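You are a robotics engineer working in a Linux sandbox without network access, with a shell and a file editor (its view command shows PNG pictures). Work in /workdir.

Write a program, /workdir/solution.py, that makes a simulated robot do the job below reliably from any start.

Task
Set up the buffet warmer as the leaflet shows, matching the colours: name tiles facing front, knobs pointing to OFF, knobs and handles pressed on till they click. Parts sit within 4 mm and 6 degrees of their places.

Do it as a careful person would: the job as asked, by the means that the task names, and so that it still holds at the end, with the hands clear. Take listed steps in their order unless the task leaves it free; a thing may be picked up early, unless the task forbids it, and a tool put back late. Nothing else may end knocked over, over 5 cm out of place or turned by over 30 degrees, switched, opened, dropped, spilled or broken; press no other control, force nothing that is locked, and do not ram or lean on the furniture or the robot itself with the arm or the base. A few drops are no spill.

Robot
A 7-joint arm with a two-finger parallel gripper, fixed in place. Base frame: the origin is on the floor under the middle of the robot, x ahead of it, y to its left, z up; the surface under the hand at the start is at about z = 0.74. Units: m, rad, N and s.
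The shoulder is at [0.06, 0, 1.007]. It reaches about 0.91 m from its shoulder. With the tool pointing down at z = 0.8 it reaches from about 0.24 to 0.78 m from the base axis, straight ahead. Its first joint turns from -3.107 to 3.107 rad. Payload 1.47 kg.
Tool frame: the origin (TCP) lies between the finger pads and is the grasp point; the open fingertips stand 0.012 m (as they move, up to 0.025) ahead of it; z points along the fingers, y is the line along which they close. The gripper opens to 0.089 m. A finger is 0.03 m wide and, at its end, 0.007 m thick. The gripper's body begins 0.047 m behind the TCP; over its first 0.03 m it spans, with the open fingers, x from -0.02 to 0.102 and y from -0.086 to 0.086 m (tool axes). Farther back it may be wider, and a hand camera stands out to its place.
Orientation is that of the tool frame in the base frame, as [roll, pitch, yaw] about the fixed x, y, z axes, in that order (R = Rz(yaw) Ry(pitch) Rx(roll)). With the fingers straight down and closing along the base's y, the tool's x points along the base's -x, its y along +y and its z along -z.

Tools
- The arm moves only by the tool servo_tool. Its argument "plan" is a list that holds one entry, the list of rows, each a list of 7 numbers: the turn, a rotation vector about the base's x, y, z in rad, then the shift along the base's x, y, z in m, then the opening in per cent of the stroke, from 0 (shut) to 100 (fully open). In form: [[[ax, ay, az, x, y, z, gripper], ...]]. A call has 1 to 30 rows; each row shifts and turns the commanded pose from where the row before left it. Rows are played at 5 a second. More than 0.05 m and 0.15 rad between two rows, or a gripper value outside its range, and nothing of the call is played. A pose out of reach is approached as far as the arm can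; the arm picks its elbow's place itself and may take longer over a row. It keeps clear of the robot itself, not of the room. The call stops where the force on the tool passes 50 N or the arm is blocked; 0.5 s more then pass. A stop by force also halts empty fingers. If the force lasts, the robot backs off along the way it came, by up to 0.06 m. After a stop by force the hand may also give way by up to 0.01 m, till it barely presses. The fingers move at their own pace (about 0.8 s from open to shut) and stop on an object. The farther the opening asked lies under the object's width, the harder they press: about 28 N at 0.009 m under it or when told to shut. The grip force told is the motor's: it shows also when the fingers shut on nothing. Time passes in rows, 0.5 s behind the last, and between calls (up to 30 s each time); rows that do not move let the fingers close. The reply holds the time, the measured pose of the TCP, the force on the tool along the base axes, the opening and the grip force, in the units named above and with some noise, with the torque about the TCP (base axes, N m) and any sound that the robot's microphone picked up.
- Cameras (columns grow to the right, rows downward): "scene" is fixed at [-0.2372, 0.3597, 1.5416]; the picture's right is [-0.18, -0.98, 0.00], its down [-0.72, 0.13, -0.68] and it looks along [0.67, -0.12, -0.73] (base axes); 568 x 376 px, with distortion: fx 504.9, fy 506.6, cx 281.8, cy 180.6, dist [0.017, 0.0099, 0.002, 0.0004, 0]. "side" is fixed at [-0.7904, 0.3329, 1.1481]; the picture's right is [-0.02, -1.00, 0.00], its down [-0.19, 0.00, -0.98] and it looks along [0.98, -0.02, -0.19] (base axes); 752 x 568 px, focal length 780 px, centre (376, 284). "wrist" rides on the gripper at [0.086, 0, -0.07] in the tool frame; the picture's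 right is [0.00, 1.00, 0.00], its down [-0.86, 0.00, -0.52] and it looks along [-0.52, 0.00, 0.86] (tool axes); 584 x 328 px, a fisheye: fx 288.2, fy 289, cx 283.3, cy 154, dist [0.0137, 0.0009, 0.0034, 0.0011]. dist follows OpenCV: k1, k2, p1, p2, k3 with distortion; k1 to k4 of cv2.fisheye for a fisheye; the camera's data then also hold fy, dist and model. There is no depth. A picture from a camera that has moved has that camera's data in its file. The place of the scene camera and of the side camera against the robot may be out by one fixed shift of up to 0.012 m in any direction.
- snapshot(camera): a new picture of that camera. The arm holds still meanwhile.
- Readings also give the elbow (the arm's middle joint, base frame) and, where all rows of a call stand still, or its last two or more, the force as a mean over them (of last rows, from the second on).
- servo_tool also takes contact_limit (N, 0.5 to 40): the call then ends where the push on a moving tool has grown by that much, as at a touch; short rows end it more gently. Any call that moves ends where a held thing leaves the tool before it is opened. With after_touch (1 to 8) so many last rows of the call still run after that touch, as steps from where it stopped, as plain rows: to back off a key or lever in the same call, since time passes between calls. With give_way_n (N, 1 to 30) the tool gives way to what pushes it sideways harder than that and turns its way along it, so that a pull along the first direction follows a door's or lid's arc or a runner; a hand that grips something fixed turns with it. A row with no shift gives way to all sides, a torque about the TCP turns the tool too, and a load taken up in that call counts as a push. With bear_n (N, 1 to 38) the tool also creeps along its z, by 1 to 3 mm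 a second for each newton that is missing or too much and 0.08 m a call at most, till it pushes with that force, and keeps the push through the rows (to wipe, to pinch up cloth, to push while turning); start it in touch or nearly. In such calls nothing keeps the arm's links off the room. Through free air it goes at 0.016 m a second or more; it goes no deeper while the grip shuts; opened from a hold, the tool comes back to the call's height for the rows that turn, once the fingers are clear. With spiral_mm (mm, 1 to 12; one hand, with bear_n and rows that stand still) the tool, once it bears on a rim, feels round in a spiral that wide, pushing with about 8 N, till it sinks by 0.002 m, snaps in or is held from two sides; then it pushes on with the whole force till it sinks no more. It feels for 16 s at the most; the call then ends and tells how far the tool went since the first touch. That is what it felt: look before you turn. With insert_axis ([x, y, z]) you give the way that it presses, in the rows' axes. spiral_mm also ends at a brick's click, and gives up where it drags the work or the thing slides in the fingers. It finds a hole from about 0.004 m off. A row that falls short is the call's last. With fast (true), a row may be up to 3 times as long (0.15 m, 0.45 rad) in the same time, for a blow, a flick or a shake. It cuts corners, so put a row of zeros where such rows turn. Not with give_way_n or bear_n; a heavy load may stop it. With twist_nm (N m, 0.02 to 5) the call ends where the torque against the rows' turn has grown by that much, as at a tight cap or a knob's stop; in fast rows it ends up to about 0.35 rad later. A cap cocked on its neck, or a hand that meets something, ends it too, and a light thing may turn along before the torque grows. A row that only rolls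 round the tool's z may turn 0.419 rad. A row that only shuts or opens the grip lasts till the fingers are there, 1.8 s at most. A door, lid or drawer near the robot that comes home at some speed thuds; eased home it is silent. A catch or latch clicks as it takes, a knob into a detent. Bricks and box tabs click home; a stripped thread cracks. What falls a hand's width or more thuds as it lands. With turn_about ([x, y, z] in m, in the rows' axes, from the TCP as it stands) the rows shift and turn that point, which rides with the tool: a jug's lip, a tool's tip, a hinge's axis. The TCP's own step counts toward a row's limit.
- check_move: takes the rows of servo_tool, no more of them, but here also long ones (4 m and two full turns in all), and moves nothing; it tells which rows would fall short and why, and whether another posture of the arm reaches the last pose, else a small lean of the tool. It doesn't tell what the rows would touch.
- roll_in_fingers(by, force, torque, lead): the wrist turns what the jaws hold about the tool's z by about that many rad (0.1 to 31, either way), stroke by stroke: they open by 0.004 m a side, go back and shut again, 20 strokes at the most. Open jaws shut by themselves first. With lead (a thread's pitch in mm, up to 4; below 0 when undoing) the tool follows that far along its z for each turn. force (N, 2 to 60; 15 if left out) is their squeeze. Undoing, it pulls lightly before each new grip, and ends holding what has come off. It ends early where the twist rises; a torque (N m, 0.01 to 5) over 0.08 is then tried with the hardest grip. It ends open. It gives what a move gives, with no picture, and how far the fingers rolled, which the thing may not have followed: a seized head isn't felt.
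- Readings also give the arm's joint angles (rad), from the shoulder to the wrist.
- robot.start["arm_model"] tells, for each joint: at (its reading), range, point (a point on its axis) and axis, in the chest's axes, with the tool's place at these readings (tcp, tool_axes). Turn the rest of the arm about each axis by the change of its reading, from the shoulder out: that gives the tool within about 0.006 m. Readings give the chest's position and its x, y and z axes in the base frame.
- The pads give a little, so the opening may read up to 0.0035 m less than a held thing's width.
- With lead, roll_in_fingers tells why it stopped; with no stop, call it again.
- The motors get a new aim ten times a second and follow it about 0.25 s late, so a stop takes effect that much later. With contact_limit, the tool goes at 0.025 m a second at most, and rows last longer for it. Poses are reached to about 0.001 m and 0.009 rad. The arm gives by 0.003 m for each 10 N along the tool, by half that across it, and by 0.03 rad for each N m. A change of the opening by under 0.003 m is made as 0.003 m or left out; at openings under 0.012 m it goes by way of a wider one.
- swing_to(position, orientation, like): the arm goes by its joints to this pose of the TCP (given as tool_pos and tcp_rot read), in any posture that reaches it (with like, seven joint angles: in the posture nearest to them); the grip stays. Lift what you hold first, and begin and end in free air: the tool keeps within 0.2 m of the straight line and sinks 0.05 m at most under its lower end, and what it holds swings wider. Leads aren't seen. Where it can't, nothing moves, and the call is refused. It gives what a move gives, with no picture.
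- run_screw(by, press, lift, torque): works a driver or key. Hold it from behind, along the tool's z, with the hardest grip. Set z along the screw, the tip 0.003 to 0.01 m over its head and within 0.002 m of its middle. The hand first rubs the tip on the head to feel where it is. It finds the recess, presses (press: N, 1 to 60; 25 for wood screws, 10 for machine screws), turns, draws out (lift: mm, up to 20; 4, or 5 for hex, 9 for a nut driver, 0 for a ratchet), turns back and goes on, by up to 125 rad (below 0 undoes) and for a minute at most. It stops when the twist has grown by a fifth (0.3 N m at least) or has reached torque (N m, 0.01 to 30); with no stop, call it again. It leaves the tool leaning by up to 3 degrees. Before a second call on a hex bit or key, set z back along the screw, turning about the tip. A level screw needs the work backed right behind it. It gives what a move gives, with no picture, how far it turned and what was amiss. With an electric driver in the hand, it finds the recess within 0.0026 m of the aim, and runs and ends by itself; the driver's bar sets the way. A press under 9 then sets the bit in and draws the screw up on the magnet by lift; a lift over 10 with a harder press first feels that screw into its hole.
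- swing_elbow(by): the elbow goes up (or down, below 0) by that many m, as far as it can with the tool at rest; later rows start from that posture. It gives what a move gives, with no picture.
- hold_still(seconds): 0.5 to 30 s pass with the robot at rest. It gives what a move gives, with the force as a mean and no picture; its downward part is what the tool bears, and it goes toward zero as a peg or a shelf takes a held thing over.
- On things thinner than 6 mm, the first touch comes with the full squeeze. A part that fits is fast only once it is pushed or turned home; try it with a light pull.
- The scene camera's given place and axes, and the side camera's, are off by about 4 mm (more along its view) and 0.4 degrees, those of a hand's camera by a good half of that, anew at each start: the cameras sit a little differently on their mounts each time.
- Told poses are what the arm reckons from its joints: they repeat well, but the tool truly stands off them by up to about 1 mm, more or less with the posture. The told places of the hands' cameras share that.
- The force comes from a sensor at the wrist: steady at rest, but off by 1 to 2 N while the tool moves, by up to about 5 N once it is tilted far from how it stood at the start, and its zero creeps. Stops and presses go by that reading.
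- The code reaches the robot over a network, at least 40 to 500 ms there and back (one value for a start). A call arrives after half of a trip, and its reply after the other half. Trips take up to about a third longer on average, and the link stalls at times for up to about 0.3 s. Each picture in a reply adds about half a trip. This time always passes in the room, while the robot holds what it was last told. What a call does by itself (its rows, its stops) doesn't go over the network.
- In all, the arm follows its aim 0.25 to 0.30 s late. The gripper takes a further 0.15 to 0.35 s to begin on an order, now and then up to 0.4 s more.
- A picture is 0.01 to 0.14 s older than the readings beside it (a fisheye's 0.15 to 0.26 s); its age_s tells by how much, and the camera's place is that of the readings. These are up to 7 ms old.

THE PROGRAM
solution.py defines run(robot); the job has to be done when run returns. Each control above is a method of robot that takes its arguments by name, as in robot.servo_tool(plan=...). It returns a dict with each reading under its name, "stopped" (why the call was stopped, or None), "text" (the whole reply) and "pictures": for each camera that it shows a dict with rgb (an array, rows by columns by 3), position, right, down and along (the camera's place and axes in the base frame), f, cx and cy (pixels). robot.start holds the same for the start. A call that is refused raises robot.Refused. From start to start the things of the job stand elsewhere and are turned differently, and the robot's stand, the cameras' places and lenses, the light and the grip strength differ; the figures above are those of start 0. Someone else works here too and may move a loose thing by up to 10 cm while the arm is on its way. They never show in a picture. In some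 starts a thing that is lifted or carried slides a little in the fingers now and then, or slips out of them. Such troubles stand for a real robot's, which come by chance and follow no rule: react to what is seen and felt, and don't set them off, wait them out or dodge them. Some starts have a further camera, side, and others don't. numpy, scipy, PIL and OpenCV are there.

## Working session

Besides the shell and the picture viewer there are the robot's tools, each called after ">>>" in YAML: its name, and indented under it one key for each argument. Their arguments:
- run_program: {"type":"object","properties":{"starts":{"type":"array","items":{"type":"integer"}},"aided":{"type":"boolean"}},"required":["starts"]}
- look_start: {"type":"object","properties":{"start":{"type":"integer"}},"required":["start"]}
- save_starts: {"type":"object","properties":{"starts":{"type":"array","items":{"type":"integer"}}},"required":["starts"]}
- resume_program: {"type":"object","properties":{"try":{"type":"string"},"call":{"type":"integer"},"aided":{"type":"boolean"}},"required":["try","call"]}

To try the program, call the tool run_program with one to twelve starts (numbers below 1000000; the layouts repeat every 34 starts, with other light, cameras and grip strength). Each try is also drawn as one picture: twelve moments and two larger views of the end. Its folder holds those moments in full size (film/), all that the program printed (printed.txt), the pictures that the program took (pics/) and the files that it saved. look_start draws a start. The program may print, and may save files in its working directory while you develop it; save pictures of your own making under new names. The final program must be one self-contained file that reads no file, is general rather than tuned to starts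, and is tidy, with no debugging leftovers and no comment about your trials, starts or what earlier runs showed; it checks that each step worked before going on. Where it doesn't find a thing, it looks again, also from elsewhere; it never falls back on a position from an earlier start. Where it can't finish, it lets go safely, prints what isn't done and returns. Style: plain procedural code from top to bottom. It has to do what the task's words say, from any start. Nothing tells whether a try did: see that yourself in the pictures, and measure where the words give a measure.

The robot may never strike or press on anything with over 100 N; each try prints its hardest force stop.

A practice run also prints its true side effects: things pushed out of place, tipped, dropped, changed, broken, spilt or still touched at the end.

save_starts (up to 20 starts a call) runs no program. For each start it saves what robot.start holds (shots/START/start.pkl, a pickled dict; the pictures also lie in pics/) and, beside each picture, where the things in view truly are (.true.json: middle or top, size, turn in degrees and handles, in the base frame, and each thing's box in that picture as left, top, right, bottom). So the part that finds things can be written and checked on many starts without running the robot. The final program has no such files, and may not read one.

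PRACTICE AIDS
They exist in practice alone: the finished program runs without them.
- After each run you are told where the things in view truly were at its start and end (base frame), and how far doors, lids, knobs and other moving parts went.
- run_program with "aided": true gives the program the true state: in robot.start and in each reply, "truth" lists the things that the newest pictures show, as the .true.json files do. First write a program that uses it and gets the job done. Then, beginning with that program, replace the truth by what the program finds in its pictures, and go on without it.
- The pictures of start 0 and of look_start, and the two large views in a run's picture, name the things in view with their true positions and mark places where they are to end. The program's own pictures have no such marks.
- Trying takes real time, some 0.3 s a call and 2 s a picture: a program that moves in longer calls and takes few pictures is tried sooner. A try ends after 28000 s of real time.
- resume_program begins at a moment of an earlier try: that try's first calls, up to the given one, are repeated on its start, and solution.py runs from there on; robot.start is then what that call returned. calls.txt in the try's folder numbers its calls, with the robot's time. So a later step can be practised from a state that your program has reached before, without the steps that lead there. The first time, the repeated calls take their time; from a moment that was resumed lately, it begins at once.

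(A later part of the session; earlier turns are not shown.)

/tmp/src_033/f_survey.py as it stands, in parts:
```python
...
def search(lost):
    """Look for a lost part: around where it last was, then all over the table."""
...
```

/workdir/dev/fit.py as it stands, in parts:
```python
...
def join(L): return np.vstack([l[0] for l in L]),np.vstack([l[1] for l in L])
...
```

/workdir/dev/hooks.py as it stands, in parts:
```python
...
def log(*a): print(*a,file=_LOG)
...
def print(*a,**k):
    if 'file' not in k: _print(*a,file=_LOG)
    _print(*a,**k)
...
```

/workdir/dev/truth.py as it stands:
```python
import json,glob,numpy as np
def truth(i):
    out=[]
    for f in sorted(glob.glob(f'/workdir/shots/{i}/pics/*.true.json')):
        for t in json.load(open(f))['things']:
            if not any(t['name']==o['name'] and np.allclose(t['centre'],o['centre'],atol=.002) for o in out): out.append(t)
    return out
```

```bash
cd /workdir; ls runs/033_start138 runs/033_start138/pics | head -30
```

```text
runs/033_start138:
calls.txt
film
film.png
log.txt
pics
printed.txt
solution.py
views.pkl

runs/033_start138/pics:
000_scene.json
000_scene.png
000_side.json
000_side.png
000_wrist.json
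000_wrist.png
005_wrist.json
005_wrist.png
009_wrist.json
009_wrist.png
013_wrist.json
013_wrist.png
016_wrist.json
016_wrist.png
019_wrist.json
019_wrist.png
022_wrist.json
022_wrist.png
025_wrist.json
```

```bash
cd /workdir && cat dev/mshow.py | head -40; cat dev/show.py | head -60; grep -n "SITS lid" runs/033_start138/log.txt; cat src/d_fit.py
```

```text
# mshow.py zoom scale cols run:v,v run:v,v ... (n prefix: no outline)
from show import *
m=lib(); z,sc,cols=int(sys.argv[1]),float(sys.argv[2]),int(sys.argv[3]); ims=[]
for arg in sys.argv[4:]:
    run,vs=arg.split(':'); V=load(m,run)
    for k in vs.split(','):
        bare=k[0]=='n'; k=int(k.lstrip('n')); v=ready(m,V[k]); T=[]
        for kind,col,P0,P in v.fits:
            c=[t for t in v.things if t.kind==kind and t.colour==col]
            h=[x for x in c if x.is_held]
            t=h[0] if h else min(c,key=lambda t:np.linalg.norm(t.pose[:3,3]-P0[:3,3])) if c else m.new_thing(kind,P,col)
            t.pose=P
            if not any(t is x for x in T): T.append(t)
        im=overlay(m,v,[] if bare else T,sc)
        if z:
            c=m.project(v,m.carry(T[0].pose,m.part_points(T[0].kind)).mean(0)) if T else np.array([283,200])
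            o=(np.clip(c-z/2,0,[584-z,328-z])*sc).astype(int); n=int(z*sc)-1; im=im[o[1]:o[1]+n,o[0]:o[0]+n].copy()
        cv2.putText(im,run.split('start')[-1]+':%d'%k,(3,14),0,.5,(255,255,0),1); ims.append(im)
sheet(ims,cols=cols)
# show.py run views... [-s scale] [-c cols] [-z] : pictures with fitted outlines (z: crop about the fitted thing)
from data import *
import argparse
ap=argparse.ArgumentParser(); ap.add_argument('run'); ap.add_argument('v',type=int,nargs='*'); ap.add_argument('-s',type=float,default=.9); ap.add_argument('-c',type=int,default=3); ap.add_argument('-z',type=int,default=0); ap.add_argument('-n',action='store_true')
def load(m,run):
    S=m.S; V,S.mount=pickle.load(open(sorted(glob.glob(f'/workdir/runs/{run}*'))[0]+'/views.pkl','rb')); return V
def ready(m,v):
    m.S.white=v.white; m.S.mount_error=v.mount_error; m.S.things=v.things; return m.prepared(v)
if __name__=='__main__':
    a=ap.parse_args(); m=lib(); V=load(m,a.run); ims=[]
    for k in a.v:
        v=ready(m,V[k]); T=[]
        for kind,col,P0,P in v.fits:
            c=[t for t in v.things if t.kind==kind and t.colour==col]
            t=min(c,key=lambda t:np.linalg.norm(t.pose[:3,3]-P0[:3,3])) if c else m.new_thing(kind,P,col)
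            if v.held and v.held[0]==kind: 
                h=[x for x in v.things if getattr(x,'is_held',0)]; t=h[0] if h else t
            t.pose=P
            if not any(t is x for x in T): T.append(t)
        im=overlay(m,v,[] if a.n else T,a.s)
        if a.z:
            c=m.project(v,m.carry(T[0].pose,m.part_points(T[0].kind)).mean(0)) if T else np.array([283,200])
            o=(np.clip(c-a.z/2,0,[584-a.z,328-a.z])*a.s).astype(int); n=int(a.z*a.s)-1; im=im[o[1]:o[1]+n,o[0]:o[0]+n].copy()
        cv2.putText(im,str(k),(3,14),0,.5,(255,255,0),1); ims.append(im)
    sheet(ims,cols=a.c)
124:    v44 SITS lid None True 0.55 [-1.   0.1 -0.2] [-0.1 -0.2  0. ]
136:    v48 SITS lid None True 0.34 [1.  0.2 0. ] [ 0.3 -0.2  0. ]
148:    v52 SITS lid None True 0.53 [-0.5 -0.6 -0.3] [-0.2 -0.1  0. ]


# ---------------------------------------------------------------- fitting shapes to pictures

def crossed(points, camera, room, grow=0.0, beyond=False):
    """Which sight lines pass through a solid between the camera and their points (or also beyond them)."""
    halves = np.maximum(room.halves + grow, 1e-6)[:, None]
    start = (camera - room.poses[:, None, :3, 3]) @ room.poses[:, :3, :3] / halves
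    along = (points - camera) @ room.poses[:, :3, :3] / halves + 1e-12
    first, last = (-np.sign(along) - start) / along, (np.sign(along) - start) / along
    rounded = np.column_stack([room.discs | room.bowls] * 2 + [room.bowls])[:, None]
    a, b = (along * along * rounded).sum(2) + 1e-12, (along * start * rounded).sum(2)
    square = b * b - a * ((start * start * rounded).sum(2) - 1)
    root = np.sqrt(np.maximum(square, 0))
    first, last = np.maximum(first.max(2), (-b - root) / a), np.minimum(last.min(2), (-b + root) / a)
    return ((first < last) & (last > 0) & (beyond | (first < 1))).any(0)


def edges(shapes, camera, spacing):
    """Points and tangents along the edges and the outlines of solids, seen from a camera in their frame."""
    points, tangents = [], []

    def line(a, b):
        count = max(int(np.linalg.norm(b - a) / spacing), 2)
        points.append(a + np.outer((np.arange(count) + 0.5) / count, b - a))
        tangents.append(np.tile(b - a, (count, 1)))

    def ellipse(about, a, b):
        count = max(int(np.pi * (np.linalg.norm(a) + np.linalg.norm(b)) / spacing), 16)
        angles = np.arange(count) * 2 * np.pi / count
        points.append(about + np.outer(np.cos(angles), a) + np.outer(np.sin(angles), b))
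        tangents.append(np.outer(np.cos(angles), b) - np.outer(np.sin(angles), a))

    for form, centre, half in shapes:
        centre, (x, y, z) = np.array(centre) / 1000, np.diag(half) / 1000
        levels = (centre + z, centre - z) if half[2] else (centre,)
        if form == "box":
            for a, b in ((x, y), (y, -x), (-x, -y), (-y, x)):
                for level in levels:
                    line(level + a - b, level + a + b)
                if half[2]:
                    line(centre + a + b - z, centre + a + b + z)
        elif form == "disc":
            for level in levels:
                ellipse(level, x, y)
            to_camera = camera - centre
            opening = np.arccos(min(x[0] / np.hypot(*to_camera[:2]), 1))
            for angle in (heading(to_camera) - opening, heading(to_camera) + opening) if half[2] else ():
                side = centre + x * np.cos(angle) + y * np.sin(angle)
                line(side - z, side + z)
        else:
            sizes = np.array(half) / 1000
            sight = frame((0, 0, 0), (camera - centre) / sizes, np.array([1.0, 0.1, 0.1]))
            ellipse(centre, sight[:3, 0] * sizes, sight[:3, 1] * sizes)
    return np.vstack(points), unit(np.vstack(tangents))


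def occluders(thing):
    """The solids that may hide a thing: the floor, its own rack and the other things."""
    bodies = [(other.pose, shapes_of(other)) for other in S.things
              if other is not thing and other.kind not in ("table", "unseen")]
    return solids([(np.eye(4), SHAPES["table"][:1]), (thing.pose, shapes_of(thing)[len(SHAPES[thing.kind]):]), *bodies])


def outline(thing, camera, spacing):
    """For each paint of a thing, the points of its outline and their outward directions; all in its own frame."""
    for paint, _, rounding, shapes in LOOKS[thing.kind]:
        shapes = [(form, centre, np.subtract(half, rounding)) for form, centre, half in shapes]
        points, tangents = edges(shapes, camera, spacing)
        across, own = unit(np.cross(tangents, points - camera)), solids([(np.eye(4), shapes)])
        left, right = (crossed(points + side * across, camera, own, beyond=True) for side in (3e-4, -3e-4))
        outward = (across * np.where(left, -1, 1)[:, None])[left != right]
        if len(outward):
            yield thing.colour if paint == "own" else paint, points[left != right] + outward * rounding / 1000, outward


def silhouette(thing, view, others):
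    """What a view shows of a thing's outline."""
    camera = eye(view)[:3, 3]
    local = carry(np.linalg.inv(thing.pose), camera)
    body = solids([(thing.pose, SHAPES[thing.kind])])
    for paint, points, outward in outline(thing, local, max(4 * np.linalg.norm(local) / view.focus[0], 0.002)):
        placed = carry(thing.pose, points)
        keep = sample(view.lit, project(view, placed)[None])[0] > 0
        keep &= ~(crossed(placed, camera, view.fingers, 0.001) | crossed(placed, camera, body, -0.003)
                  | crossed(placed + 0.003 * unit(camera - placed), camera, others))
        if keep.any():
            yield paint, points[keep], outward[keep]


def find_edges(view, paint, points, outward, reach):
    """Search the picture across an outline. Returns where its edge is, its normals, and how sure each point is."""
    pixels = project(view, points)
    tangents = unit(project(view, points + 1e-4 * np.cross(outward, unit(points - eye(view)[:3, 3]))) - pixels)
    normals = tangents[:, ::-1] * [1, -1]
    normals *= np.sign(((project(view, points + 1e-4 * outward) - pixels) * normals).sum(1))[:, None]
    offsets = np.arange(-reach - 3, reach + 3.1, 0.5)
    lines = [pixels[:, None] + offsets[:, None] * normals[:, None] + aside * tangents[:, None] for aside in (-1.3, 0, 1.3)]
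    colour = np.mean([sample(view.smooth, line) for line in lines], 0)
    painted = np.mean([sample(view.paint[paint], line) for line in lines], 0)
    slope = np.linalg.norm(colour[:, 8:-4] - colour[:, 4:-8] + colour[:, 7:-5] - colour[:, 5:-7], axis=2)
    inside = np.maximum(painted[:, :-12], painted[:, 2:-10])
    outside = np.minimum(painted[:, 12:], painted[:, 10:-2])
    offsets, rows = offsets[6:-6], np.arange(len(points))
    peak = (slope[:, 1:-1] >= slope[:, :-2]) & (slope[:, 1:-1] > slope[:, 2:])
    merit = (np.minimum(slope, 0.5) ** 0.5 * (0.1 + inside) * (1.25 - outside) * np.exp(-0.5 * (offsets / reach) ** 2))
    k = np.argmax(merit[:, 1:-1] * peak, 1) + 1
    before, at, after = slope[rows, k - 1], slope[rows, k], slope[rows, k + 1]
    shift = offsets[k] + np.clip(0.25 * (before - after) / np.minimum(before - 2 * at + after, -1e-6), -0.5, 0.5)
    sure = peak[rows, k - 1] * ramp(at, 0.05, 0.15) * inside[rows, k] * (1 - 0.5 * outside[rows, k])
    return pixels + shift[:, None] * normals, normals, sure


def fit(thing, views, spread, reaches=(8, 4, 2), about=None, calibrate=False):
    """Move a thing's pose till its outline lies on the edges in the views.

    `spread` is how far it may be off: shifts along and turns about the axes of the pose `about` (the base axes
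    at the thing, if left out). With `calibrate` the hand camera's mounting is corrected as well.
    Returns the share of the outline that the pictures bear out.
    """
    start, mount = thing.pose, S.mount_error
    others, about = occluders(thing), pose(start[:3, 3]) if about is None else about
    spread = np.r_[spread, np.array([0.003, 0.003, 0.006] + [0.006] * 3) * calibrate]
    free, x = np.flatnonzero(spread), np.zeros(12)

    def apply(x):
        thing.pose = about @ pose(x[:3], x[3:6]) @ np.linalg.inv(about) @ start
        S.mount_error = mount @ pose(x[6:9], x[9:])

    def misses(x):
        apply(x)
        return np.concatenate([((project(view, carry(thing.pose, points)) - pixels) * normals).sum(1)
                               for view, points, pixels, normals, _ in found])

    for reach in reaches:
        found = [(view, points, *find_edges(view, paint, carry(thing.pose, points), outward @ thing.pose[:3, :3].T, reach))
                 for view in views for paint, points, outward in silhouette(thing, view, others)]
        if sum(len(entry[1]) for entry in found) < 12:
            return 0.0
        sure, miss = np.concatenate([entry[4] for entry in found]), misses(x)
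        worth = min(25 * len(views) / len(miss), 1)  # neighbouring points err alike
        J = np.column_stack([(misses(x + 1e-5 * np.eye(12)[k]) - miss) / 1e-5 for k in free])
        step, prior = np.zeros(len(free)), 1 / spread[free] ** 2
        for width in np.array([1, 0.5, 0.25, 0.25, 0.25]) * reach:
            weights = worth * sure / (1 + ((miss + J @ step) / width) ** 2) ** 2
            step = -np.linalg.solve(J.T @ (weights[:, None] * J) + np.diag(prior), J.T @ (weights * miss) + prior * x[free])
        x[free] += step
        miss = misses(x)
    return float(np.mean(sure * np.exp(-0.5 * miss ** 2)))


def best_fit(thing, views, starts, *options):
    """Fit a thing from each of some poses on and keep the best outcome; in doubt, that from the first."""
    found = []
    for count, thing.pose in enumerate(starts):
        found.append((fit(thing, views, *options) - 0.03 * (count > 0), thing.pose))
    support, thing.pose = max(found, key=lambda entry: entry[0])
    return support


def borne_out(thing, view, directions):
    """For each of some directions, how well a picture bears out the part of a thing's outline that faces that way."""
    total, count = np.full(len(directions), 0.15), 0.5  # what does not show at all is neither borne out nor refuted
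    for paint, points, outward in silhouette(thing, view, occluders(thing)):
        points, outward = carry(thing.pose, points), outward @ thing.pose[:3, :3].T
        pixels, _, sure = find_edges(view, paint, points, outward, 3)
        weights = np.maximum(np.array(directions) @ outward.T, 0) ** 2
        total += weights @ (sure * np.exp(-((pixels - project(view, points)) ** 2).sum(1) / 12))
        count += weights.sum(1)
    return total / count


def paint_at(paint, points, views):
    """How well some points agree with a paint, in the mean over the views that show them."""
    count, total = 1e-6, 0.0
    for view in views:
        pixels = project(view, points.reshape(1, -1, 3))
        shown = sample(view.open, pixels)
        count, total = count + shown, total + shown * sample(view.paint[paint], pixels)
    return (total / count).reshape(points.shape[:-1])


def colour_of(thing, views):
    points = carry(thing.pose, part_points(thing.kind))
    return max(COLOURS, key=lambda colour: paint_at(colour, points, views).mean())


def read_pointer(knob, views):
    """Turn a knob's pose so that its y axis follows the red pointer. Returns whether its top shows that, and no hole."""
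    x, y = np.meshgrid(*[np.linspace(-0.013, 0.013, 66)] * 2)
    top, radius = carry(knob.pose, np.stack([x, y, 0 * x + 0.0202], -1)), np.hypot(x, y)
    count, redness, brightness = 1e-6, 0.0, 0.0
    for view in views:
        pixels = project(view, top)
        shown = sample(view.open, pixels) * max(unit(eye(view)[:3, 3] - top[33, 33]) @ knob.pose[:3, 2], 0) ** 2
        red, green, blue = np.moveaxis(sample(view.smooth, pixels), -1, 0)
        count, brightness = count + shown, brightness + shown * red
        redness = redness + shown * (2 * red - green - blue) / (red + green + blue + 0.1)
    redness, brightness = np.where(radius < 0.0125, redness / count, 0), brightness / count
    redness = np.maximum(redness - np.median(redness[radius < 0.0125]), 0)
    hole = brightness[radius < 0.002].mean() < 0.55 * np.median(brightness[radius < 0.0125])
    spots = np.column_stack([x.ravel(), y.ravel()])
    bearing = redness.ravel() ** 2 @ unit(spots)
    weights = (ramp(redness, 0.2 * redness.max(), 0.5 * redness.max()) * (radius > 0.003)).ravel()
    weights *= (spots @ unit(bearing) > 0) & (abs(spots @ unit(bearing[::-1] * [1, -1])) < 0.0045)
    if hole or redness.max() < 0.08 or not weights.any():
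        return False
    mean = np.average(spots, 0, weights)
    lengthwise = np.linalg.eigh(np.cov(spots.T, aweights=weights, bias=True))[1][:, 1]
    knob.pose = knob.pose @ spin(heading(unit(mean) + lengthwise * np.sign(lengthwise @ mean)) - np.pi / 2)
    return True


def read_name(tile, views, expected):
    """Turn a tile's pose so that its name is on the front, above the middle; in doubt, as is expected."""
    x, z = np.meshgrid(np.linspace(-0.016, 0.016, 33), np.r_[0.004:0.0125:0.001, -0.004:-0.0125:-0.001])
    others, found = occluders(tile), []
    for flip, turn in np.ndindex(2, 4):
        centred = tile.pose @ pose((0, 0, 0.022), flip * np.pi * UP) @ pose(turn=(0, turn * np.pi / 2, 0))
        points = carry(centred, np.stack([x, 0 * x - 0.003, z], -1))
        count, strokes = 20, np.array([1.2, 0.4])  # a face that does not show beats a blank one
        for view in views:
            camera, pixels = eye(view)[:3, 3], project(view, points)
            shown = sample(view.open, pixels) * ~crossed(points.reshape(-1, 3), camera, others, 0.001).reshape(x.shape)
            shown = (shown[:, 2:] * shown[:, :-2] * (unit(centred[:3, 3] - camera) @ centred[:3, 1] > 0.3)).reshape(2, -1)
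            shade = np.log(sample(view.smooth, pixels).sum(2) + 0.1)
            count = count + shown.sum(1)
            strokes = strokes + (shown * abs(shade[:, 2:] - shade[:, :-2]).reshape(2, -1)).sum(1)
        (upper, lower), surprise = strokes / count, np.linalg.norm(difference(expected, centred)[1])
        found.append((upper - lower - 0.004 * surprise, centred @ pose((0, 0, -0.022))))
    tile.pose = max(found, key=lambda entry: entry[0])[1]
```

```bash
cd /workdir && ./mk && cd dev && tail -5 ../runs/033_start138/log.txt | cut -c1-200; python mshow.py 200 2.0 3 033_start138:47,n47,48,n48,n52,44 ; grep -n "def sheet" -A8 data.py | head -20
```

```text
      above 0.1 at [126.   74.4] -0.1 F [-0.4 -1.8 -0.4] off [0.1 0.6] gap 33.5
    t1153 play {'bear_n': 5, 'insert_axis': [0, 0, -1]} asked [0. 0. 0.] went [ 1.1  1.5 -0.1] F [1.4 0.8 4.2] gap 33.5 |  
    v80 SITS spoon green True 0.85 [ 0.3  0.6 -0. ] [-0.3  0.1 -0. ]
stopped: there is no place to look from
the warmer is set up
39:def sheet(ims,f='/workdir/view/a.png',cols=2):
40-    ims=list(ims)+[ims[0]*0]*(-len(ims)%cols)
41-    save(f,np.vstack([np.hstack(ims[i:i+cols]) for i in range(0,len(ims),cols)]),1)
```

View /workdir/view/a.png

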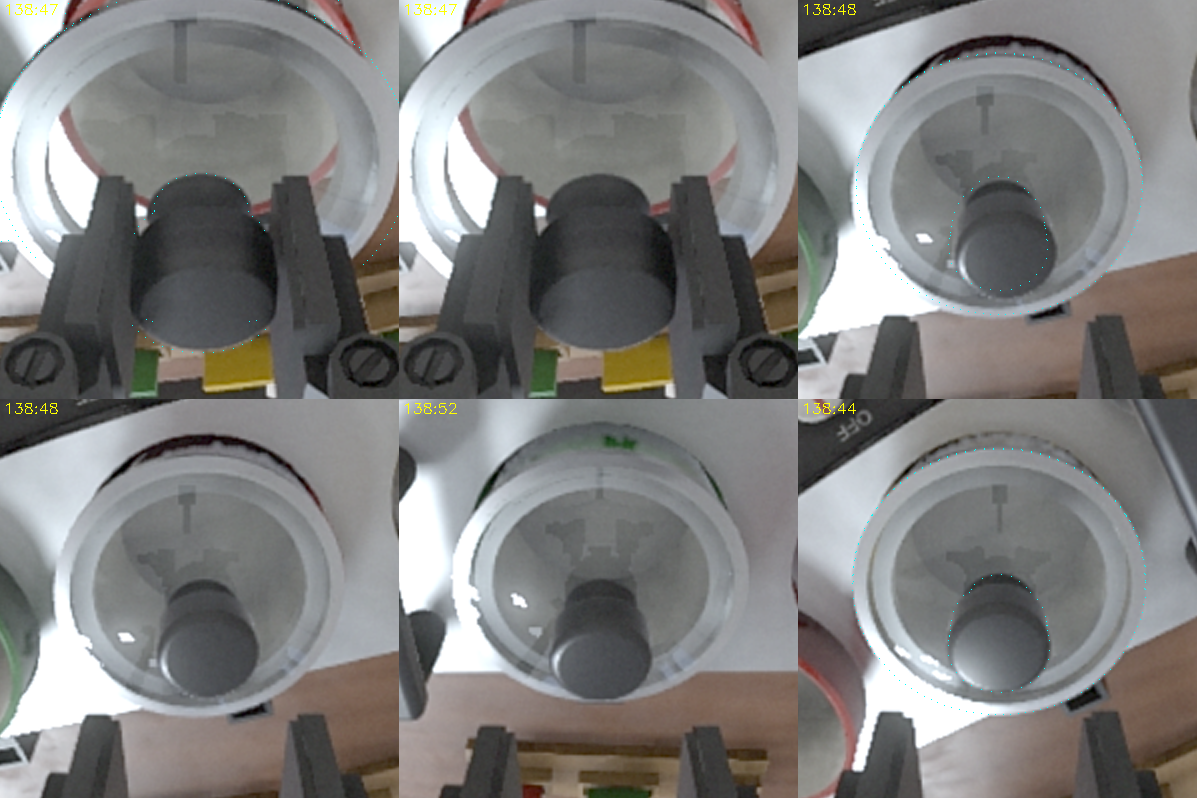

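```bash
cd /workdir && grep -h -E "SITS (crock|lid)" runs/033_start138/log.txt runs/033_start157/log.txt runs/033_start145/log.txt; awk '/TAKE/{k=$3} k=="crock"{print}' runs/033_start138/log.txt | cut -c1-180 | sed -n 1,40p; cat runs/033_start138/printed.txt | tail -30 | cut -c1-600
```

```text
    v32 SITS crock yellow True 0.52 [-0.8 -0.   0.3] [ 0.  -0.3 -0. ]
    v36 SITS crock red True 0.68 [-1.   1.9  0.7] [-0.6 -0.5 -0. ]
    v40 SITS crock green True 0.84 [-0.7  0.2  0.2] [-0.2 -0.3  0. ]
    v44 SITS lid None True 0.55 [-1.   0.1 -0.2] [-0.1 -0.2  0. ]
    v48 SITS lid None True 0.34 [1.  0.2 0. ] [ 0.3 -0.2  0. ]
    v52 SITS lid None True 0.53 [-0.5 -0.6 -0.3] [-0.2 -0.1  0. ]
    v32 SITS crock yellow True 0.64 [ 0.3  0.4 -0. ] [ 0.1  0.1 -0. ]
    v36 SITS crock red True 0.82 [ 0.5 -2.   0.6] [0.9 0.1 0. ]
    v40 SITS crock green True 0.71 [ 0.9 -0.   0.7] [ 0.1  0.4 -0. ]
    v44 SITS lid None True 0.53 [ 1.6 -0.  -0.3] [-0.1  0.3 -0. ]
    v48 SITS lid None True 0.58 [ 0.8 -1.6  0.1] [ 0.1  0.2 -0. ]
    v52 SITS lid None True 0.53 [0.6 0.8 0.2] [0.  0.1 0. ]
    v80 SITS lid None True 0.49 [ 1.5 -0.5 -0.1] [-0.6 -0.4  0. ]
    v80 SITS lid None True 0.52 [ 0.7  0.7 -0. ] [-0.4  0.3 -0. ]
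    v80 SITS lid None True 0.55 [ 0.8 -1.6 -0.3] [-0.7  0.   0. ]
    v102 SITS crock yellow True 0.55 [ 0.7  0.7 -0.8] [-0.1  0.1 -0. ]
    v106 SITS crock red True 0.70 [ 0.6 -0.5  0.4] [0.3 0.3 0. ]
    v110 SITS crock green True 0.69 [0.8 0.6 0.3] [-0.   0.3 -0. ]
    v114 SITS lid None True 0.56 [ 1.1 -0.9 -0.2] [-0.   0.1 -0. ]
    v118 SITS lid None True 0.49 [ 1.1  0.8 -0.7] [-0.3  0.2 -0. ]
    v122 SITS lid None True 0.56 [ 1.2  0.4 -0.3] [-0.1  0.1 -0. ]
    v150 SITS lid None True 0.50 [ 1.3  0.4 -0.5] [-0.7  0.5  0. ]
    v150 SITS lid None True 0.54 [ 1.1  0.5 -0.5] [-1.   0.3  0. ]
    v150 SITS lid None True 0.48 [ 0.8 -1.5 -0.1] [-0.8  0.   0. ]
t392 TAKE crock yellow cost 1.2 w7 grip z [-0.1  0.  -1. ] x [-0. -1. -0.] at [334.   65.4  -0. ] r[  0.    0.  178.7] [ 1.4  0.2 -0.   2.  -0.1  0.9  0.1]
    v30 fit crock 0.64 d [-0.2 -0.2  0. ] t [0. 0. 0.] [333.9  65.1  -0. ] r[  0.    0.  178.7]
      shows 0.58
    t408 play {} asked [0. 0. 0.] went [-0.1 -0.1  0. ] F [-0.1 -0.3  0.4] gap 7.6 |  
    v31 fit crock 0.10 d [-0.4 -0.  -0.3] t [-0.  -0.3 -0. ] in hand
      slid [-0.4 -0.  -0.3]
    v31 fit warmer 0.84 d [-0.9 -0.3 -0. ] t [0.  0.  0.1] [-0.  0.  0.] r[ 0.  0. -0.]
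      above 0.3 at [-126.1    0. ] -15.0 F [-0.2 -0.9 -2. ] off [-0.1 -0.1] gap 7.6
    t444 play {'bear_n': 5, 'insert_axis': [0, 0, -1]} asked [0. 0. 0.] went [ 0.2  0.2 -0.1] F [-0.6 -0.4  2.9] gap 7.6 |  
    v32 SITS crock yellow True 0.52 [-0.8 -0.   0.3] [ 0.  -0.3 -0. ]
    v33 fit crock 0.87 d [0.2 0.8 0. ] t [0. 0. 0.] [326.  -93.4  -0. ] r[  0.    0.  178.7]
      shows 0.90
t457 TAKE crock red cost 1.2 w7 grip z [-0.1  0.  -1. ] x [-0. -1. -0.] at [326.  -93.4  -0. ] r[  0.    0.  178.7] [ 1.3  0.7 -0.   1.3 -0.1  1.2 -0. ]
    v34 fit crock 0.67 d [-0.4 -0.2  0. ] t [0. 0. 0.] [325.6 -93.6  -0. ] r[  0.    0.  178.7]
      shows 0.66
    t473 play {} asked [0. 0. 0.] went [-0.5 -0.3  0.3] F [ 0.4  1.3 -0.1] gap 7.6 |  
    v35 fit crock 0.43 d [ 0.4 -0.  -1.4] t [ 0.  0. -0.] in hand
      slid [ 0.4 -0.  -1.4]
    v35 fit warmer 0.78 d [-0.1  0.1 -0. ] t [0.  0.  0.1] [-0.  0.  0.] r[ 0.  0. -0.]
      above 1.7 at [0.  2.2] -0.5 F [ 0.2 -0.5 -1.5] off [0.1 1.2] gap 7.6
    t508 play {'bear_n': 5, 'insert_axis': [0, 0, -1]} asked [0. 0. 0.] went [ 1.2  0.4 -0.4] F [1.6 1.9 2.1] gap 7.6 |  
    v36 SITS crock red True 0.68 [-1.   1.9  0.7] [-0.6 -0.5 -0. ]
    v37 fit crock 0.82 d [-0.3  0.3  0. ] t [0. 0. 0.] [306.6 204.4  -0. ] r[  0.    0.  178.6]
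      shows 0.80
t517 TAKE crock green cost 1.2 w7 grip z [-0.1 -0.  -1. ] x [-0.  1. -0.] at [306.6 204.4  -0. ] r[  0.    0.  178.6] [ 1.2 -0.2 -0.   2.5  0.1  0.8  0.1]
    v38 fit crock 0.71 d [0.1 0.2 0. ] t [0. 0. 0.] [306.6 204.6  -0. ] r[  0.    0.  178.6]
      shows 0.69
    t531 play {} asked [0. 0. 0.] went [0.1 0.  0. ] F [1.1 0.4 0.8] gap 7.6 |  
    v39 fit crock 0.46 d [-1.2  0.   0.5] t [ 0.  -0.1  0. ] in hand
      slid [-1.2  0.   0.5]
    v39 fit warmer 0.72 d [-0.1  0.3 -0.1] t [0.  0.  0.1] [0. 0. 0.] r[0. 0. 0.]
      above -0.2 at [125.6   0.4] 164.8 F [-0.3 -0.7 -2.2] off [0.3 0.1] gap 7.6
    t568 play {'bear_n': 5, 'insert_axis': [0, 0, -1]} asked [0. 0. 0.] went [0.9 0.2 0. ] F [1.8 1.8 2.1] gap 7.6 |  
    v40 SITS crock green True 0.84 [-0.7  0.2  0.2] [-0.2 -0.3  0. ]
    v41 fit lid 0.89 d [-0.5 -0.6  0. ] t [0. 0. 0.] [-337.7  101.8   -0. ] r[  0.    0.  178.6]
      shows 0.89
stopped: there is no place to look from
the warmer is set up
```

```bash
cd /workdir && cat src/e_search.py src/f_survey.py
```

```text
# ---------------------------------------------------------------- searching

# The ways in which a part may rest on the table, each with the turns that look different.
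STANDING, RACKED, ON_SIDE = np.eye(4), pose((0, 0, 0.012)), pose((0, 0.023, 0.0095), (np.pi / 2, 0, 0))
RESTS = {"handle": [(STANDING, (0, 3.1)), (ON_SIDE, (0, 6.2))], "knob": [(STANDING, (0, 0))],
         "crock": [(STANDING, (0, 0))], "lid": [(STANDING, (0, 0))],
         "tile": [(RACKED, (-1.57, 1.5))], "spoon": [(RACKED, (-1.57, 1.5))]}


def new_area(centre, half_sizes, views, cell=0.003):
    """A level rectangle about a pose, cut into cells, with the views in which it is searched."""
    x, y = np.meshgrid(*(np.arange(-half, half, cell) for half in half_sizes))
    return SimpleNamespace(pose=centre, cells=np.stack([x, y, 0 * x], -1), cell=cell, views=views, layers={})


def layer(area, height):
    """For each paint, how far the views agree (-1 to 1) that the area's cells have it at a height."""
    key = round(height, 3)
    if key not in area.layers:
        points = carry(area.pose, area.cells + height * UP)
        count, total = 0.3, dict.fromkeys(PAINTS, 0.0)
        for view in area.views:
            pixels = project(view, points)
            shown = sample(view.open, pixels).astype(np.float32)
            count = count + shown
            for paint in PAINTS:
                total[paint] = total[paint] + shown * (2 * sample(view.paint[paint], pixels) - 1)
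        area.layers[key] = {paint: total[paint] / count for paint in PAINTS}
    return area.layers[key]


def candidates(kind, colour, area, rest, turns):
    """Poses of a thing that rests in the area, turned by an angle within `turns`, with their scores, best first.

    A cut through the thing must show its paint just inside its outline, and not just outside.
    """
    radius = np.linalg.norm(carry(rest, look_points(kind))[:, :2], axis=1).max()
    span = np.arange(-int(radius / area.cell) - 4, int(radius / area.cell) + 5) * area.cell
    x, y = np.meshgrid(span, span)
    angles, scores = np.arange(turns[0], turns[1] + 1e-6, 1.5 * area.cell / radius), []
    for angle in angles:
        parts = []
        for paint, heights, _, shapes in LOOKS[kind]:
            tall = [(form, centre, (*half[:2], half[2] + 20 * (half[2] < 1))) for form, centre, half in shapes]
            for height in carry(rest, np.outer(heights, UP) / 1000)[:, 2]:
                cut = np.column_stack([x.ravel(), y.ravel(), np.full(x.size, height)])
                depth = distances(cut, solids([(spin(angle) @ rest, tall)])).min(0).reshape(x.shape)
                inside = (depth < 0.4 * area.cell).astype(np.uint8)
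                inner = inside - cv2.erode(inside, np.ones((3, 3)))
                outer = cv2.dilate(inside, np.ones((5, 5))) - inside
                kernel = (inner / inner.sum() - outer / outer.sum()) / 2
                parts.append(cv2.filter2D(layer(area, height)[colour if paint == "own" else paint], -1, kernel,
                                          borderType=cv2.BORDER_CONSTANT))
        scores.append(np.mean(parts, 0))
    best, which = np.max(scores, 0), np.argmax(scores, 0)
    for _ in range(40):
        row, column = np.unravel_index(best.argmax(), best.shape)
        yield area.pose @ pose(area.cells[row, column], angles[which[row, column]] * UP) @ rest, best[row, column]
        best[np.linalg.norm(area.cells - area.cells[row, column], axis=2) < 7 * area.cell] = -1


def look_points(kind):
    return np.vstack([box_points(centre, half, 1000) for *_, shapes in LOOKS[kind] for _, centre, half in shapes]) / 1000


def overlaps(thing):
    """Whether a part would stand in something that is known to be there."""
    others = [(other.pose, SHAPES[other.kind]) for other in S.things if other is not thing and other.kind != "unseen"]
    return any(distances(carry(thing.pose, points), solids(others)).min() < -depth
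               for points, depth in ((part_points(thing.kind), 0.005), (core_points(thing.kind), 0)))


def find_parts(kind, colour, area, count):
    """Look for up to `count` parts of a kind and colour that are not known yet; they are added to the known things."""
    found = []
    for rest, turns in RESTS[kind]:
        tried = 0
        for where, score in candidates(kind, colour, area, rest, turns):
            part = new_thing(kind, where, colour)
            part.racked = rest is RACKED
            if overlaps(part) or (colour and colour_of(part, area.views) != colour):
                continue
            found.append((score + fit(part, area.views, (0.005, 0.005, 0, 0, 0, 0.2 * (kind in LONG)), (4, 3, 2)), part))
            tried += 1
            if tried == count + 3:
                break
    parts = []
    for merit, part in sorted(found, key=lambda entry: -entry[0]):
        if len(parts) < count and merit > {"crock": 0.27, "handle": 0.57}.get(kind, 0.65) and not overlaps(part):
            if kind == "knob":
                read_pointer(part, area.views)
            parts.append(part)
            S.things.append(part)
    return parts


def find_fixture(kind, area, rest, turns):
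    """The warmer, the table or the leaflet where it shows best in an area, and how well it shows."""
    found = []
    for (where, score), _ in zip(candidates(kind, None, area, rest, turns), range(3)):
        thing = new_thing(kind, where)
        found.append((score + fit(thing, area.views, (0.02, 0.02, 0, 0, 0, 0.05), (8, 6, 4, 2)), thing))
    return max(found, key=lambda entry: entry[0])[::-1]


def paints_of(thing):
    return [thing.colour if paint == "own" else paint for paint, *_ in LOOKS[thing.kind]]


def unexplained(view, paint, lost):
    """The map of a paint in a view, without the known things that have it."""
    values = view.paint[paint].copy()
    for thing in S.things:
        if thing is not lost and thing.kind in (*RESTS, "leaflet"):
            for shapes in (shapes for own, (*_, shapes) in zip(paints_of(thing), LOOKS[thing.kind]) if own == paint):
                hull = cv2.convexHull(project(view, carry(thing.pose, edges(shapes, np.ones(3), 0.01)[0])).astype(np.int32))
                cv2.polylines(cv2.fillConvexPoly(values, hull, 0), [hull], True, 0, 2)
    return values


def volumes(part, area):
    """What the views show in the cells above an area: the part's paints, and edges (as the square of their normal)."""
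    points = carry(area.pose, area.cells + np.arange(0, 0.17, area.cell)[:, None, None, None] * UP)
    count, edged, painted = 0.3, 0, dict.fromkeys(paints_of(part), 0)
    for view in area.views:
        pixels = project(view, points).reshape(-1, points.shape[2], 2)
        shown = sample(view.open, pixels)
        rows, columns = np.gradient(sample(view.smooth, pixels), axis=(0, 1))
        normals = ((columns + 1j * rows) ** 2).sum(2)
        count, edged = count + shown, edged + shown * normals / (abs(normals) + 0.006)
        for paint in painted:
            painted[paint] = painted[paint] + shown * sample(unexplained(view, paint, part), pixels)
    shape = points.shape[:3]
    return {paint: (total / count).reshape(shape) for paint, total in painted.items()}, (edged / count).reshape(shape)


def tumbled(part, area):
    """Likely poses of a part that lies anyhow in an area, best first.

    With one side up after the other, its outline from above is laid on edges of its paint at random, and then shaken.
    Places and directions in the level plane are complex numbers, counted in cells.
    """
    (painted, edged), random, found = volumes(part, area), np.random.default_rng(), []
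    odds = np.cumsum((abs(edged) * maximum_filter(painted[paints_of(part)[0]], (1, 3, 3))).astype(float) ** 4)

    def at(volume, places, levels):
        cell = [np.rint(values).astype(int) for values in (levels, places.imag, places.real)]
        return volume.ravel()[np.ravel_multi_index(cell, volume.shape, mode="clip")]

    for count in range(55 if part.kind in ("crock", "lid") else 90):
        up = spin(2.4 * count)[:3, :3] @ pose(turn=(0, np.arccos(1 - (count + 0.5) / 45), 0))[:3, 2]
        tilt = np.linalg.inv(frame((0, 0, 0), up, np.array([1.0, 0.1, 0.1])))
        lines = [(paint, *(carry(tilt, points) / area.cell @ [(1, 0), (1j, 0), (0, 1)]).T,
                  carry(tilt, outward) @ (1, 1j, 0)) for paint, points, outward in outline(part, up, 0.009)]
        cell = np.unravel_index(np.searchsorted(odds, random.uniform(0, odds[-1], 2500)), edged.shape)
        _, places, levels, outward = lines[0]
        k = random.integers(len(places), size=len(cell[0]))
        turn = np.exp(1j * np.angle(np.sqrt(edged[cell]) * random.choice((-1, 1), len(k)) / outward[k]))
        place, level = cell[2] + 1j * cell[1] - turn * places[k], cell[0] - levels[k].real
        for shake in (1.2, 0.6, 0):
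            score = 0
            for paint, places, levels, outward in lines:
                places, outward = place[:, None] + np.outer(turn, places), np.outer(turn, outward)
                levels = level[:, None] + levels.real
                inside, outside = (at(painted[paint], places + step * outward, levels) for step in (-0.6, 1))
                score += (inside * (1 - 0.5 * outside) * (at(edged, places, levels) * outward.conj() ** 2).real).mean(1)
            best = np.repeat(np.argsort(-score)[:15], 20)
            noise = shake * random.normal(size=(4, len(best))) * (np.arange(len(best)) % 20 > 0)
            place, level = place[best] + noise[0] + 1j * noise[1], level[best] + noise[2]
            turn = turn[best] * np.exp(0.1j * noise[3])
        where = area.cells[0, 0] + area.cell * np.array([place[0].real, place[0].imag, level[0]])
        found.append((score.max(), area.pose @ pose(where, np.angle(turn[0]) * UP) @ tilt))
    return [where for _, where in sorted(found, key=lambda entry: -entry[0])]


def could_rest(part):
    """Whether a part is over the table and touches something; not in the warmer's body, on the leaflet or a known one."""
    points, cores = carry(part.pose, part_points(part.kind)), carry(part.pose, core_points(part.kind))
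    height = points[:, 2].min() - TABLE_HEIGHT
    to_warmer = distances(cores, solids([(S.warmer.pose, BODY)])).min()
    to_leaflet = distances(cores, solids([(S.leaflet.pose, SHAPES["leaflet"])])).min()
    twins = [middle(other) for other in S.things if other is not part and other.kind == part.kind]
    return (-0.008 < height and min(height, distances(points, occluders(part)).min()) < 0.008
            and (abs(carry(np.linalg.inv(S.table_top.pose), middle(part))[:2]) < (0.62, 0.24)).all()
            and to_warmer > -0.004 and to_leaflet > 0.012
            and all(np.linalg.norm(twin - middle(part)) > 0.012 for twin in twins))


def fit_freely(part, views, starts):
    """Fit a part in all six directions from each of some poses on. Returns (merit, support, pose), best first.

    The merit grows with the length of outline that is borne out, so a pose that hides the part gains nothing.
    """
    found, reaches = [], (5, 3, 2) if part.kind in LONG else (10, 5, 3, 2)
    for part.pose in starts:
        support = fit(part, views, (0.006, 0.006, 0.006, 0.2, 0.2, 0.2), reaches, pose(middle(part)))
        length = sum(len(points) for view in views for _, points, _ in silhouette(part, view, occluders(part)))
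        found.append(((support - 0.2) * length, support * could_rest(part), part.pose))
    return sorted((entry for entry in found if entry[1] > 0.25), key=lambda entry: -entry[0])


def lay_flat(part):
    """Set a part that was measured to lie nearly flat on the table or the warmer quite flat on it."""
    if part.kind not in LONG:
        part.pose = frame(part.pose[:3, 3], part.pose[:3, 2], np.cross(UP, part.pose[:3, 2]) + [1e-6, 0, 0])
    axis = part.pose[:3, abs(part.pose[2, :3]).argmax()]
    turn, centre = np.cross(axis * np.sign(axis[2]), UP), pose(middle(part))
    if np.linalg.norm(turn) < {"knob": 0.45, "crock": 0.03, "lid": 0.03}.get(part.kind, 0.07):
        part.pose = centre @ pose(turn=turn) @ np.linalg.inv(centre) @ part.pose
    lowest = carry(part.pose, part_points(part.kind))[:, 2].min() - TABLE_HEIGHT
    x, y, _ = carry(np.linalg.inv(S.warmer.pose), middle(part))
    gap = lowest - (0 if abs(x) > 0.215 or y < -0.1265 else 0.032 if y < -0.062 else 0.076)
    part.pose = shifted(part.pose, -gap * (-0.005 < gap < 0.003) * UP)


# ---------------------------------------------------------------- getting to know the table

PARTS = ([("crock", colour, 1) for colour in COLOURS] + [("lid", None, 3)]
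         + [(kind, colour, 1) for kind in ("spoon", "tile") for colour in COLOURS]
         + [("handle", None, 2), ("knob", None, 3)])


def locate_warmer(views):
    """Find the warmer roughly, in the first pictures or else from above."""
    for attempt in range(6):
        areas = [new_area(pose((0.4, 0, TABLE_HEIGHT)), (0.6, 0.9), [view], 0.007) for view in views]
        warmer, merit = max((find_fixture("warmer", area, STANDING, (0, np.pi)) for area in areas), key=lambda e: e[1])
        if merit > 0.85:
            return warmer
        S.back = spin((0.8, 0, -0.8, 0.4, -0.4, 1.2)[attempt])[:3, 0]
        views = [look(0.4 * S.back + TABLE_HEIGHT * UP, 0.45, lean=0.3), snapshot("scene")]
    raise Failed("the warmer was not found")


def survey(shift=0.0):
    """Pictures of the whole table from above."""
    spots = [(-0.36, -0.02, 0.15), (-0.1, -0.02, 0.15), (0.2, -0.02, 0.2), (0.48, -0.05, 0.45),
             (0.42, -0.2, 0.1), (0.18, -0.22, 0.3), (0.03, -0.22, -0.25), (-0.12, -0.22, 0.3), (-0.33, -0.2, 0)]
    return [look(carry(S.frame, np.array([x + shift, y, 0])), 0.43, lean) for x, y, lean in spots]


def learn_scene(views):
    """Find the warmer, the table and the leaflet, and calibrate the hand camera. Returns the survey's pictures."""
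    unseen = new_thing("unseen", pose((0, 0, TABLE_HEIGHT + 0.1)))
    S.things = [unseen]
    S.warmer = warmer = locate_warmer(views)
    S.frame = warmer.pose @ spin(np.pi * (warmer.pose[:2, 1] @ warmer.pose[:2, 3] < 0))
    S.back = S.frame[:3, 1]
    S.table_top = new_thing("table", S.frame @ pose((0, -0.15, 0)))
    S.things += [warmer, S.table_top]
    views = survey()
    fit(warmer, views, (0.02, 0.02, 0, 0, 0, 0.1), (16, 8, 4))
    fit(warmer, views, (0.005, 0.005, 0, 0, 0, 0.02), (6, 3, 2), calibrate=True)
    table, _ = find_fixture("table", new_area(S.frame @ pose((0.2, -0.1, 0)), (0.85, 0.42), views, 0.006),
                            STANDING, (-0.25, 0.25))
    S.table_top.pose = table.pose
    S.back = table.pose[:3, 1]
    S.leaflet, _ = find_fixture("leaflet", new_area(table.pose @ pose((0, -0.04, 0)), (0.65, 0.19), views, 0.006),
                                pose(turn=(-0.52, 0, 0)), (-0.2, 0.2))
    S.things.append(S.leaflet)
    unseen.pose = pose((0, 0, TABLE_HEIGHT))
    views += [look(warmer.pose[:3, 3] + 0.076 * UP, 0.3, 0.25, roll) for roll in (1.3, -1.3)]
    if fit(warmer, views, (0.005, 0.005, 0, 0, 0, 0.02), (4, 2, 2), calibrate=True) < 0.5:
        raise Failed("the warmer does not show clearly")
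    panel = np.array([(x, y, 0.032) for x in np.linspace(-0.2, 0.2, 21) for y in (-0.11, -0.12)])
    either_way = warmer.pose, warmer.pose @ spin(np.pi)
    warmer.pose = max(either_way, key=lambda T: paint_at("dark", carry(T, panel), views).mean())
    return views


def find_missing(area):
    """Search an area for all parts that are not known. Returns whether all are known now."""
    complete = True
    for kind, colour, count in PARTS:
        count -= len(parts_of(kind, colour))
        if count and len(find_parts(kind, colour, area, count)) < count:
            complete = False
    return complete


def learn_parts(views):
    """Find all loose parts; where some are missing, look again from elsewhere."""
    for shift in (0.09, -0.07, None):
        if find_missing(new_area(S.table_top.pose, (0.63, 0.25), views)) or shift is None:
            break
        views = survey(shift)
    S.things = [thing for thing in S.things if thing.kind != "unseen"]


def locate(part, *likely):
    """Look at a part from four sides to find out how it lies, perhaps in a likely pose. Returns whether it shows there."""
    centre, expected = middle(part), part.pose
    facing = heading(expected[:3, 1 if abs(expected[2, 2]) > 0.9 else 2])
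    views = []
    for turn in range(4):
        with suppress(NoWay):
            views.append(look(centre, 0.21, 0.6, np.pi, part, spin(facing + turn * np.pi / 2)[:3, 0]))
    if len(views) < 2:
        return False
    area = new_area(pose(np.r_[centre[:2], TABLE_HEIGHT]), (0.1, 0.1), views, 0.003)
    rolled = placings(part, area.pose[:3, 3], tilted([90])) if part.kind in ("knob", "crock") else []
    found = fit_freely(part, views, [expected, *likely, *rolled, *tumbled(part, area)[:12]])
    part.pose = found[0][2] if found else expected
    if not found or (part.colour and colour_of(part, views) != part.colour):
        return False
    if part.kind == "spoon":
        sides = sorted((part.pose, part.pose @ spin(np.pi)), key=lambda side: -side[:3, 1] @ expected[:3, 1])
        best_fit(part, views, sides, (0.002, 0.002, 0.002, 0.03, 0.03, 0.1), (3, 2, 2), part.pose)
    if part.kind == "tile":
        read_name(part, views, expected)
    if part.kind == "knob":
        ends = part.pose, part.pose @ pose((0, 0, 0.02), (np.pi, 0, 0))
        sights = unit(np.array([eye(view)[:3, 3] for view in views]) - centre)
        part.pose, other = sorted(ends, key=lambda end: -(sights @ end[:3, 2]).max())
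        if not read_pointer(part, views):
            part.pose = other
    lay_flat(part)
    return True


def find_fallen(part, area):
    """Search an area for a part that may lie anyhow, with a close look at the likeliest spots. Returns if it is found."""
    starts, tried = tumbled(part, area)[:20], []
    for level in area, new_area(S.warmer.pose @ pose((0, 0, 0.076)), (0.215, 0.062), area.views):
        for rest, turns in RESTS[part.kind]:
            starts += [where for where, _ in islice(candidates(part.kind, part.colour, level, rest, turns), 3)]
    others, part.racked, part.fallen = [thing for thing in S.things if thing is not part], False, True
    for _, _, part.pose in fit_freely(part, area.views, starts):
        if len(tried) < 3 and all(np.linalg.norm(middle(part) - spot) > 0.05 for spot in tried):
            tried.append(middle(part))
            S.things = [*others, part]
            if locate(part):
                return True
    S.things = others
    return False


def search(lost):
    """Look for a lost part: around where it last was, then all over the table."""
    spot, count = np.r_[lost.pose[:2, 3], TABLE_HEIGHT], len(parts_of(lost.kind, lost.colour))
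    for centre, half_sizes in (frame(spot, UP, S.frame[:3, 0]), (0.22, 0.22)), (S.table_top.pose, (0.63, 0.27)):
        known, S.things = S.things, [*S.things, new_thing("unseen", pose((0, 0, TABLE_HEIGHT)))]
        try:
            if centre is S.table_top.pose:
                views = survey(np.random.uniform(-0.08, 0.08))
            else:
                views = [look(spot + x * S.frame[:3, 0], 0.33, lean) for x, lean in ((0, 0.1), (-0.07, 0.4), (0.07, -0.2))]
        finally:
            S.things = known
        if not lost.fallen:
            find_missing(new_area(centre, half_sizes, views))
        if len(parts_of(lost.kind, lost.colour)) > count or find_fallen(lost, new_area(centre, half_sizes, views, 0.004)):
            S.lost = None
            return
    raise Failed(f"{name(lost.kind, lost.colour)} was not found")


def check_warmer():
    """Measure the warmer again, in case it has been shifted; what sits on it goes with it."""
    known = S.warmer.pose
    views = [look(carry(known, np.array([x, 0, 0.076])), 0.33, 0.2) for x in (-0.1, 0.1)]
    if fit(S.warmer, views, (0.01, 0.01, 0, 0, 0, 0.04), (12, 6, 3, 2)) < 0.45:
        found, _ = find_fixture("warmer", new_area(known, (0.35, 0.22), views, 0.006), STANDING, (-0.5, 0.5))
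        if best_fit(S.warmer, views, (known, found.pose), (0.005, 0.005, 0, 0, 0, 0.02), (6, 3, 2)) < 0.3:
            S.warmer.pose = known
    for part in S.things:
        if part.place is not None:
            part.pose = S.warmer.pose @ np.linalg.inv(known) @ part.pose


def parts_of(kind, colour):
    return [thing for thing in S.things if (thing.kind, thing.colour) == (kind, colour)]


def begin(robot):
    S.robot, S.opening, S.white, S.mount_error = robot, 100, None, np.eye(4)
    S.things, S.held, S.lost, S.clicked = [], None, None, False
    note(robot.start)
    load_arm(robot.start)
    pictures = robot.start["pictures"]
    S.mount = np.linalg.inv(S.tool) @ camera_pose(pictures["wrist"])
    views = [new_view(pictures["wrist"], True), new_view(pictures["scene"], False)]
    S.white = views[0].white
    return views
```

```bash
cd /workdir && python - <<'E'
import glob,re,numpy as np
rows=[]
for f in sorted(glob.glob('runs/029*/log.txt')+glob.glob('runs/026*/log.txt')):
    L=open(f).read().split('\n')
    for i,l in enumerate(L):
        x=re.search(r'SITS crock \w+ True ([\d.]+) \[(.*?)\]',l)
        if x:
            for k in L[i+1:i+3]:
                y=re.search(r'TRUE placed-est \[(.*?)\]',k)
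                if y: rows.append([float(x[1]),*map(float,x[2].split()[:2]),*map(float,y[1].split()[:2])]); break
R=np.array(rows); print(len(R)); print('true off rms',np.sqrt((R[:,3:]**2).mean(0)),'max',np.linalg.norm(R[:,3:],axis=1).max())
for w in (0,.5,.7,1): 
    e=R[:,3:]-w*R[:,1:3]; print(w,np.sqrt((e**2).mean(0)),np.sort(np.linalg.norm(e,axis=1))[-5:])
print(R[np.argsort(-np.linalg.norm(R[:,3:],axis=1))[:8]])
for f in sorted(glob.glob('runs/033*/log.txt')):
    t=open(f).read(); c=re.findall(r'SITS crock \w+ True [\d.]+ \[(.*?)\]',t)
    a=[];k=None
    for l in t.split('\n'):
        if 'TAKE' in l: k=l.split()[2]
        if k=='lid' and 'above' in l: a.append(l.split()[1])
    print(f[5:17],[(' '.join(x.split()[:2]),y) for x,y in zip(c,a)])
E
```

```text
72
true off rms [0.7420879  0.76348979] max 2.247220505424423
0 [0.7420879  0.76348979] [1.71172428 1.78885438 1.80277564 1.92353841 2.24722051]
0.5 [0.6547105  0.64226163] [1.50332964 1.52397507 1.55241747 1.56604598 2.18403297]
0.7 [0.65409076 0.60770058] [1.42351677 1.44544111 1.54259522 1.56204994 2.16342321]
1 [0.69141562 0.57554322] [1.43178211 1.5132746  1.52970585 2.02237484 2.13775583]
[[ 0.53 -0.    0.4  -2.1   0.8 ]
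 [ 0.75  0.4  -0.9   1.7  -0.9 ]
 [ 0.8   0.    0.7  -1.    1.5 ]
 [ 0.92  0.7  -1.1   0.8  -1.6 ]
 [ 0.67  0.1   0.6   0.2   1.7 ]
 [ 0.44 -0.4  -0.   -1.7  -0.1 ]
 [ 0.49  0.2   0.    0.5   1.5 ]
 [ 0.66  0.1   0.4   0.4   1.5 ]]
033_start138 [('-0.8 -0.', '0.7'), ('-1. 1.9', '5.6'), ('-0.7 0.2', '0.4')]
033_start140 [('-0.9 -0.', '-0.1'), ('0.5 -0.1', '-0.5'), ('-0.3 -0.3', '-0.2')]
033_start144 [('0.9 0.3', '-0.6'), ('0.7 -0.5', '-0.4'), ('0.5 -0.3', '-0.9')]
033_start145 [('0.7 0.7', '1.2'), ('0.6 -0.5', '0.2'), ('0.8 0.6', '3.4')]
033_start146 [('-0.3 0.6', '0.0'), ('1. 0.2', '0.4'), ('0.5 -0.3', '2.3')]
033_start149 [('0.2 -0.4', '0.1'), ('1.3 0.1', '0.6'), ('0.8 -0.1', '-0.8')]
033_start154 [('0.4 0.5', '1.3'), ('0.7 -0.1', '0.9'), ('0.5 -0.2', '-0.1')]
033_start157 [('0.3 0.4', '0.8'), ('0.5 -2.', '4.5'), ('0.9 -0.', '0.1')]
033_start162 [('0.2 0.4', '-0.2'), ('0.5 0.2', '0.2'), ('-0.1 -0.5', '0.3')]
033_start164 [('-0.3 -0.', '0.2'), ('0. -0.9', '1.0'), ('-0.1 -0.9', '0.5')]
033_start167 [('0.1 -0.1', '1.4'), ('0.1 0.7', '-0.1'), ('-0.1 -0.', '-1.2')]
033_start168 [('0.3 0.2', '-0.5'), ('0.2 0.3', '0.3'), ('0.1 0.3', '-0.7')]
```

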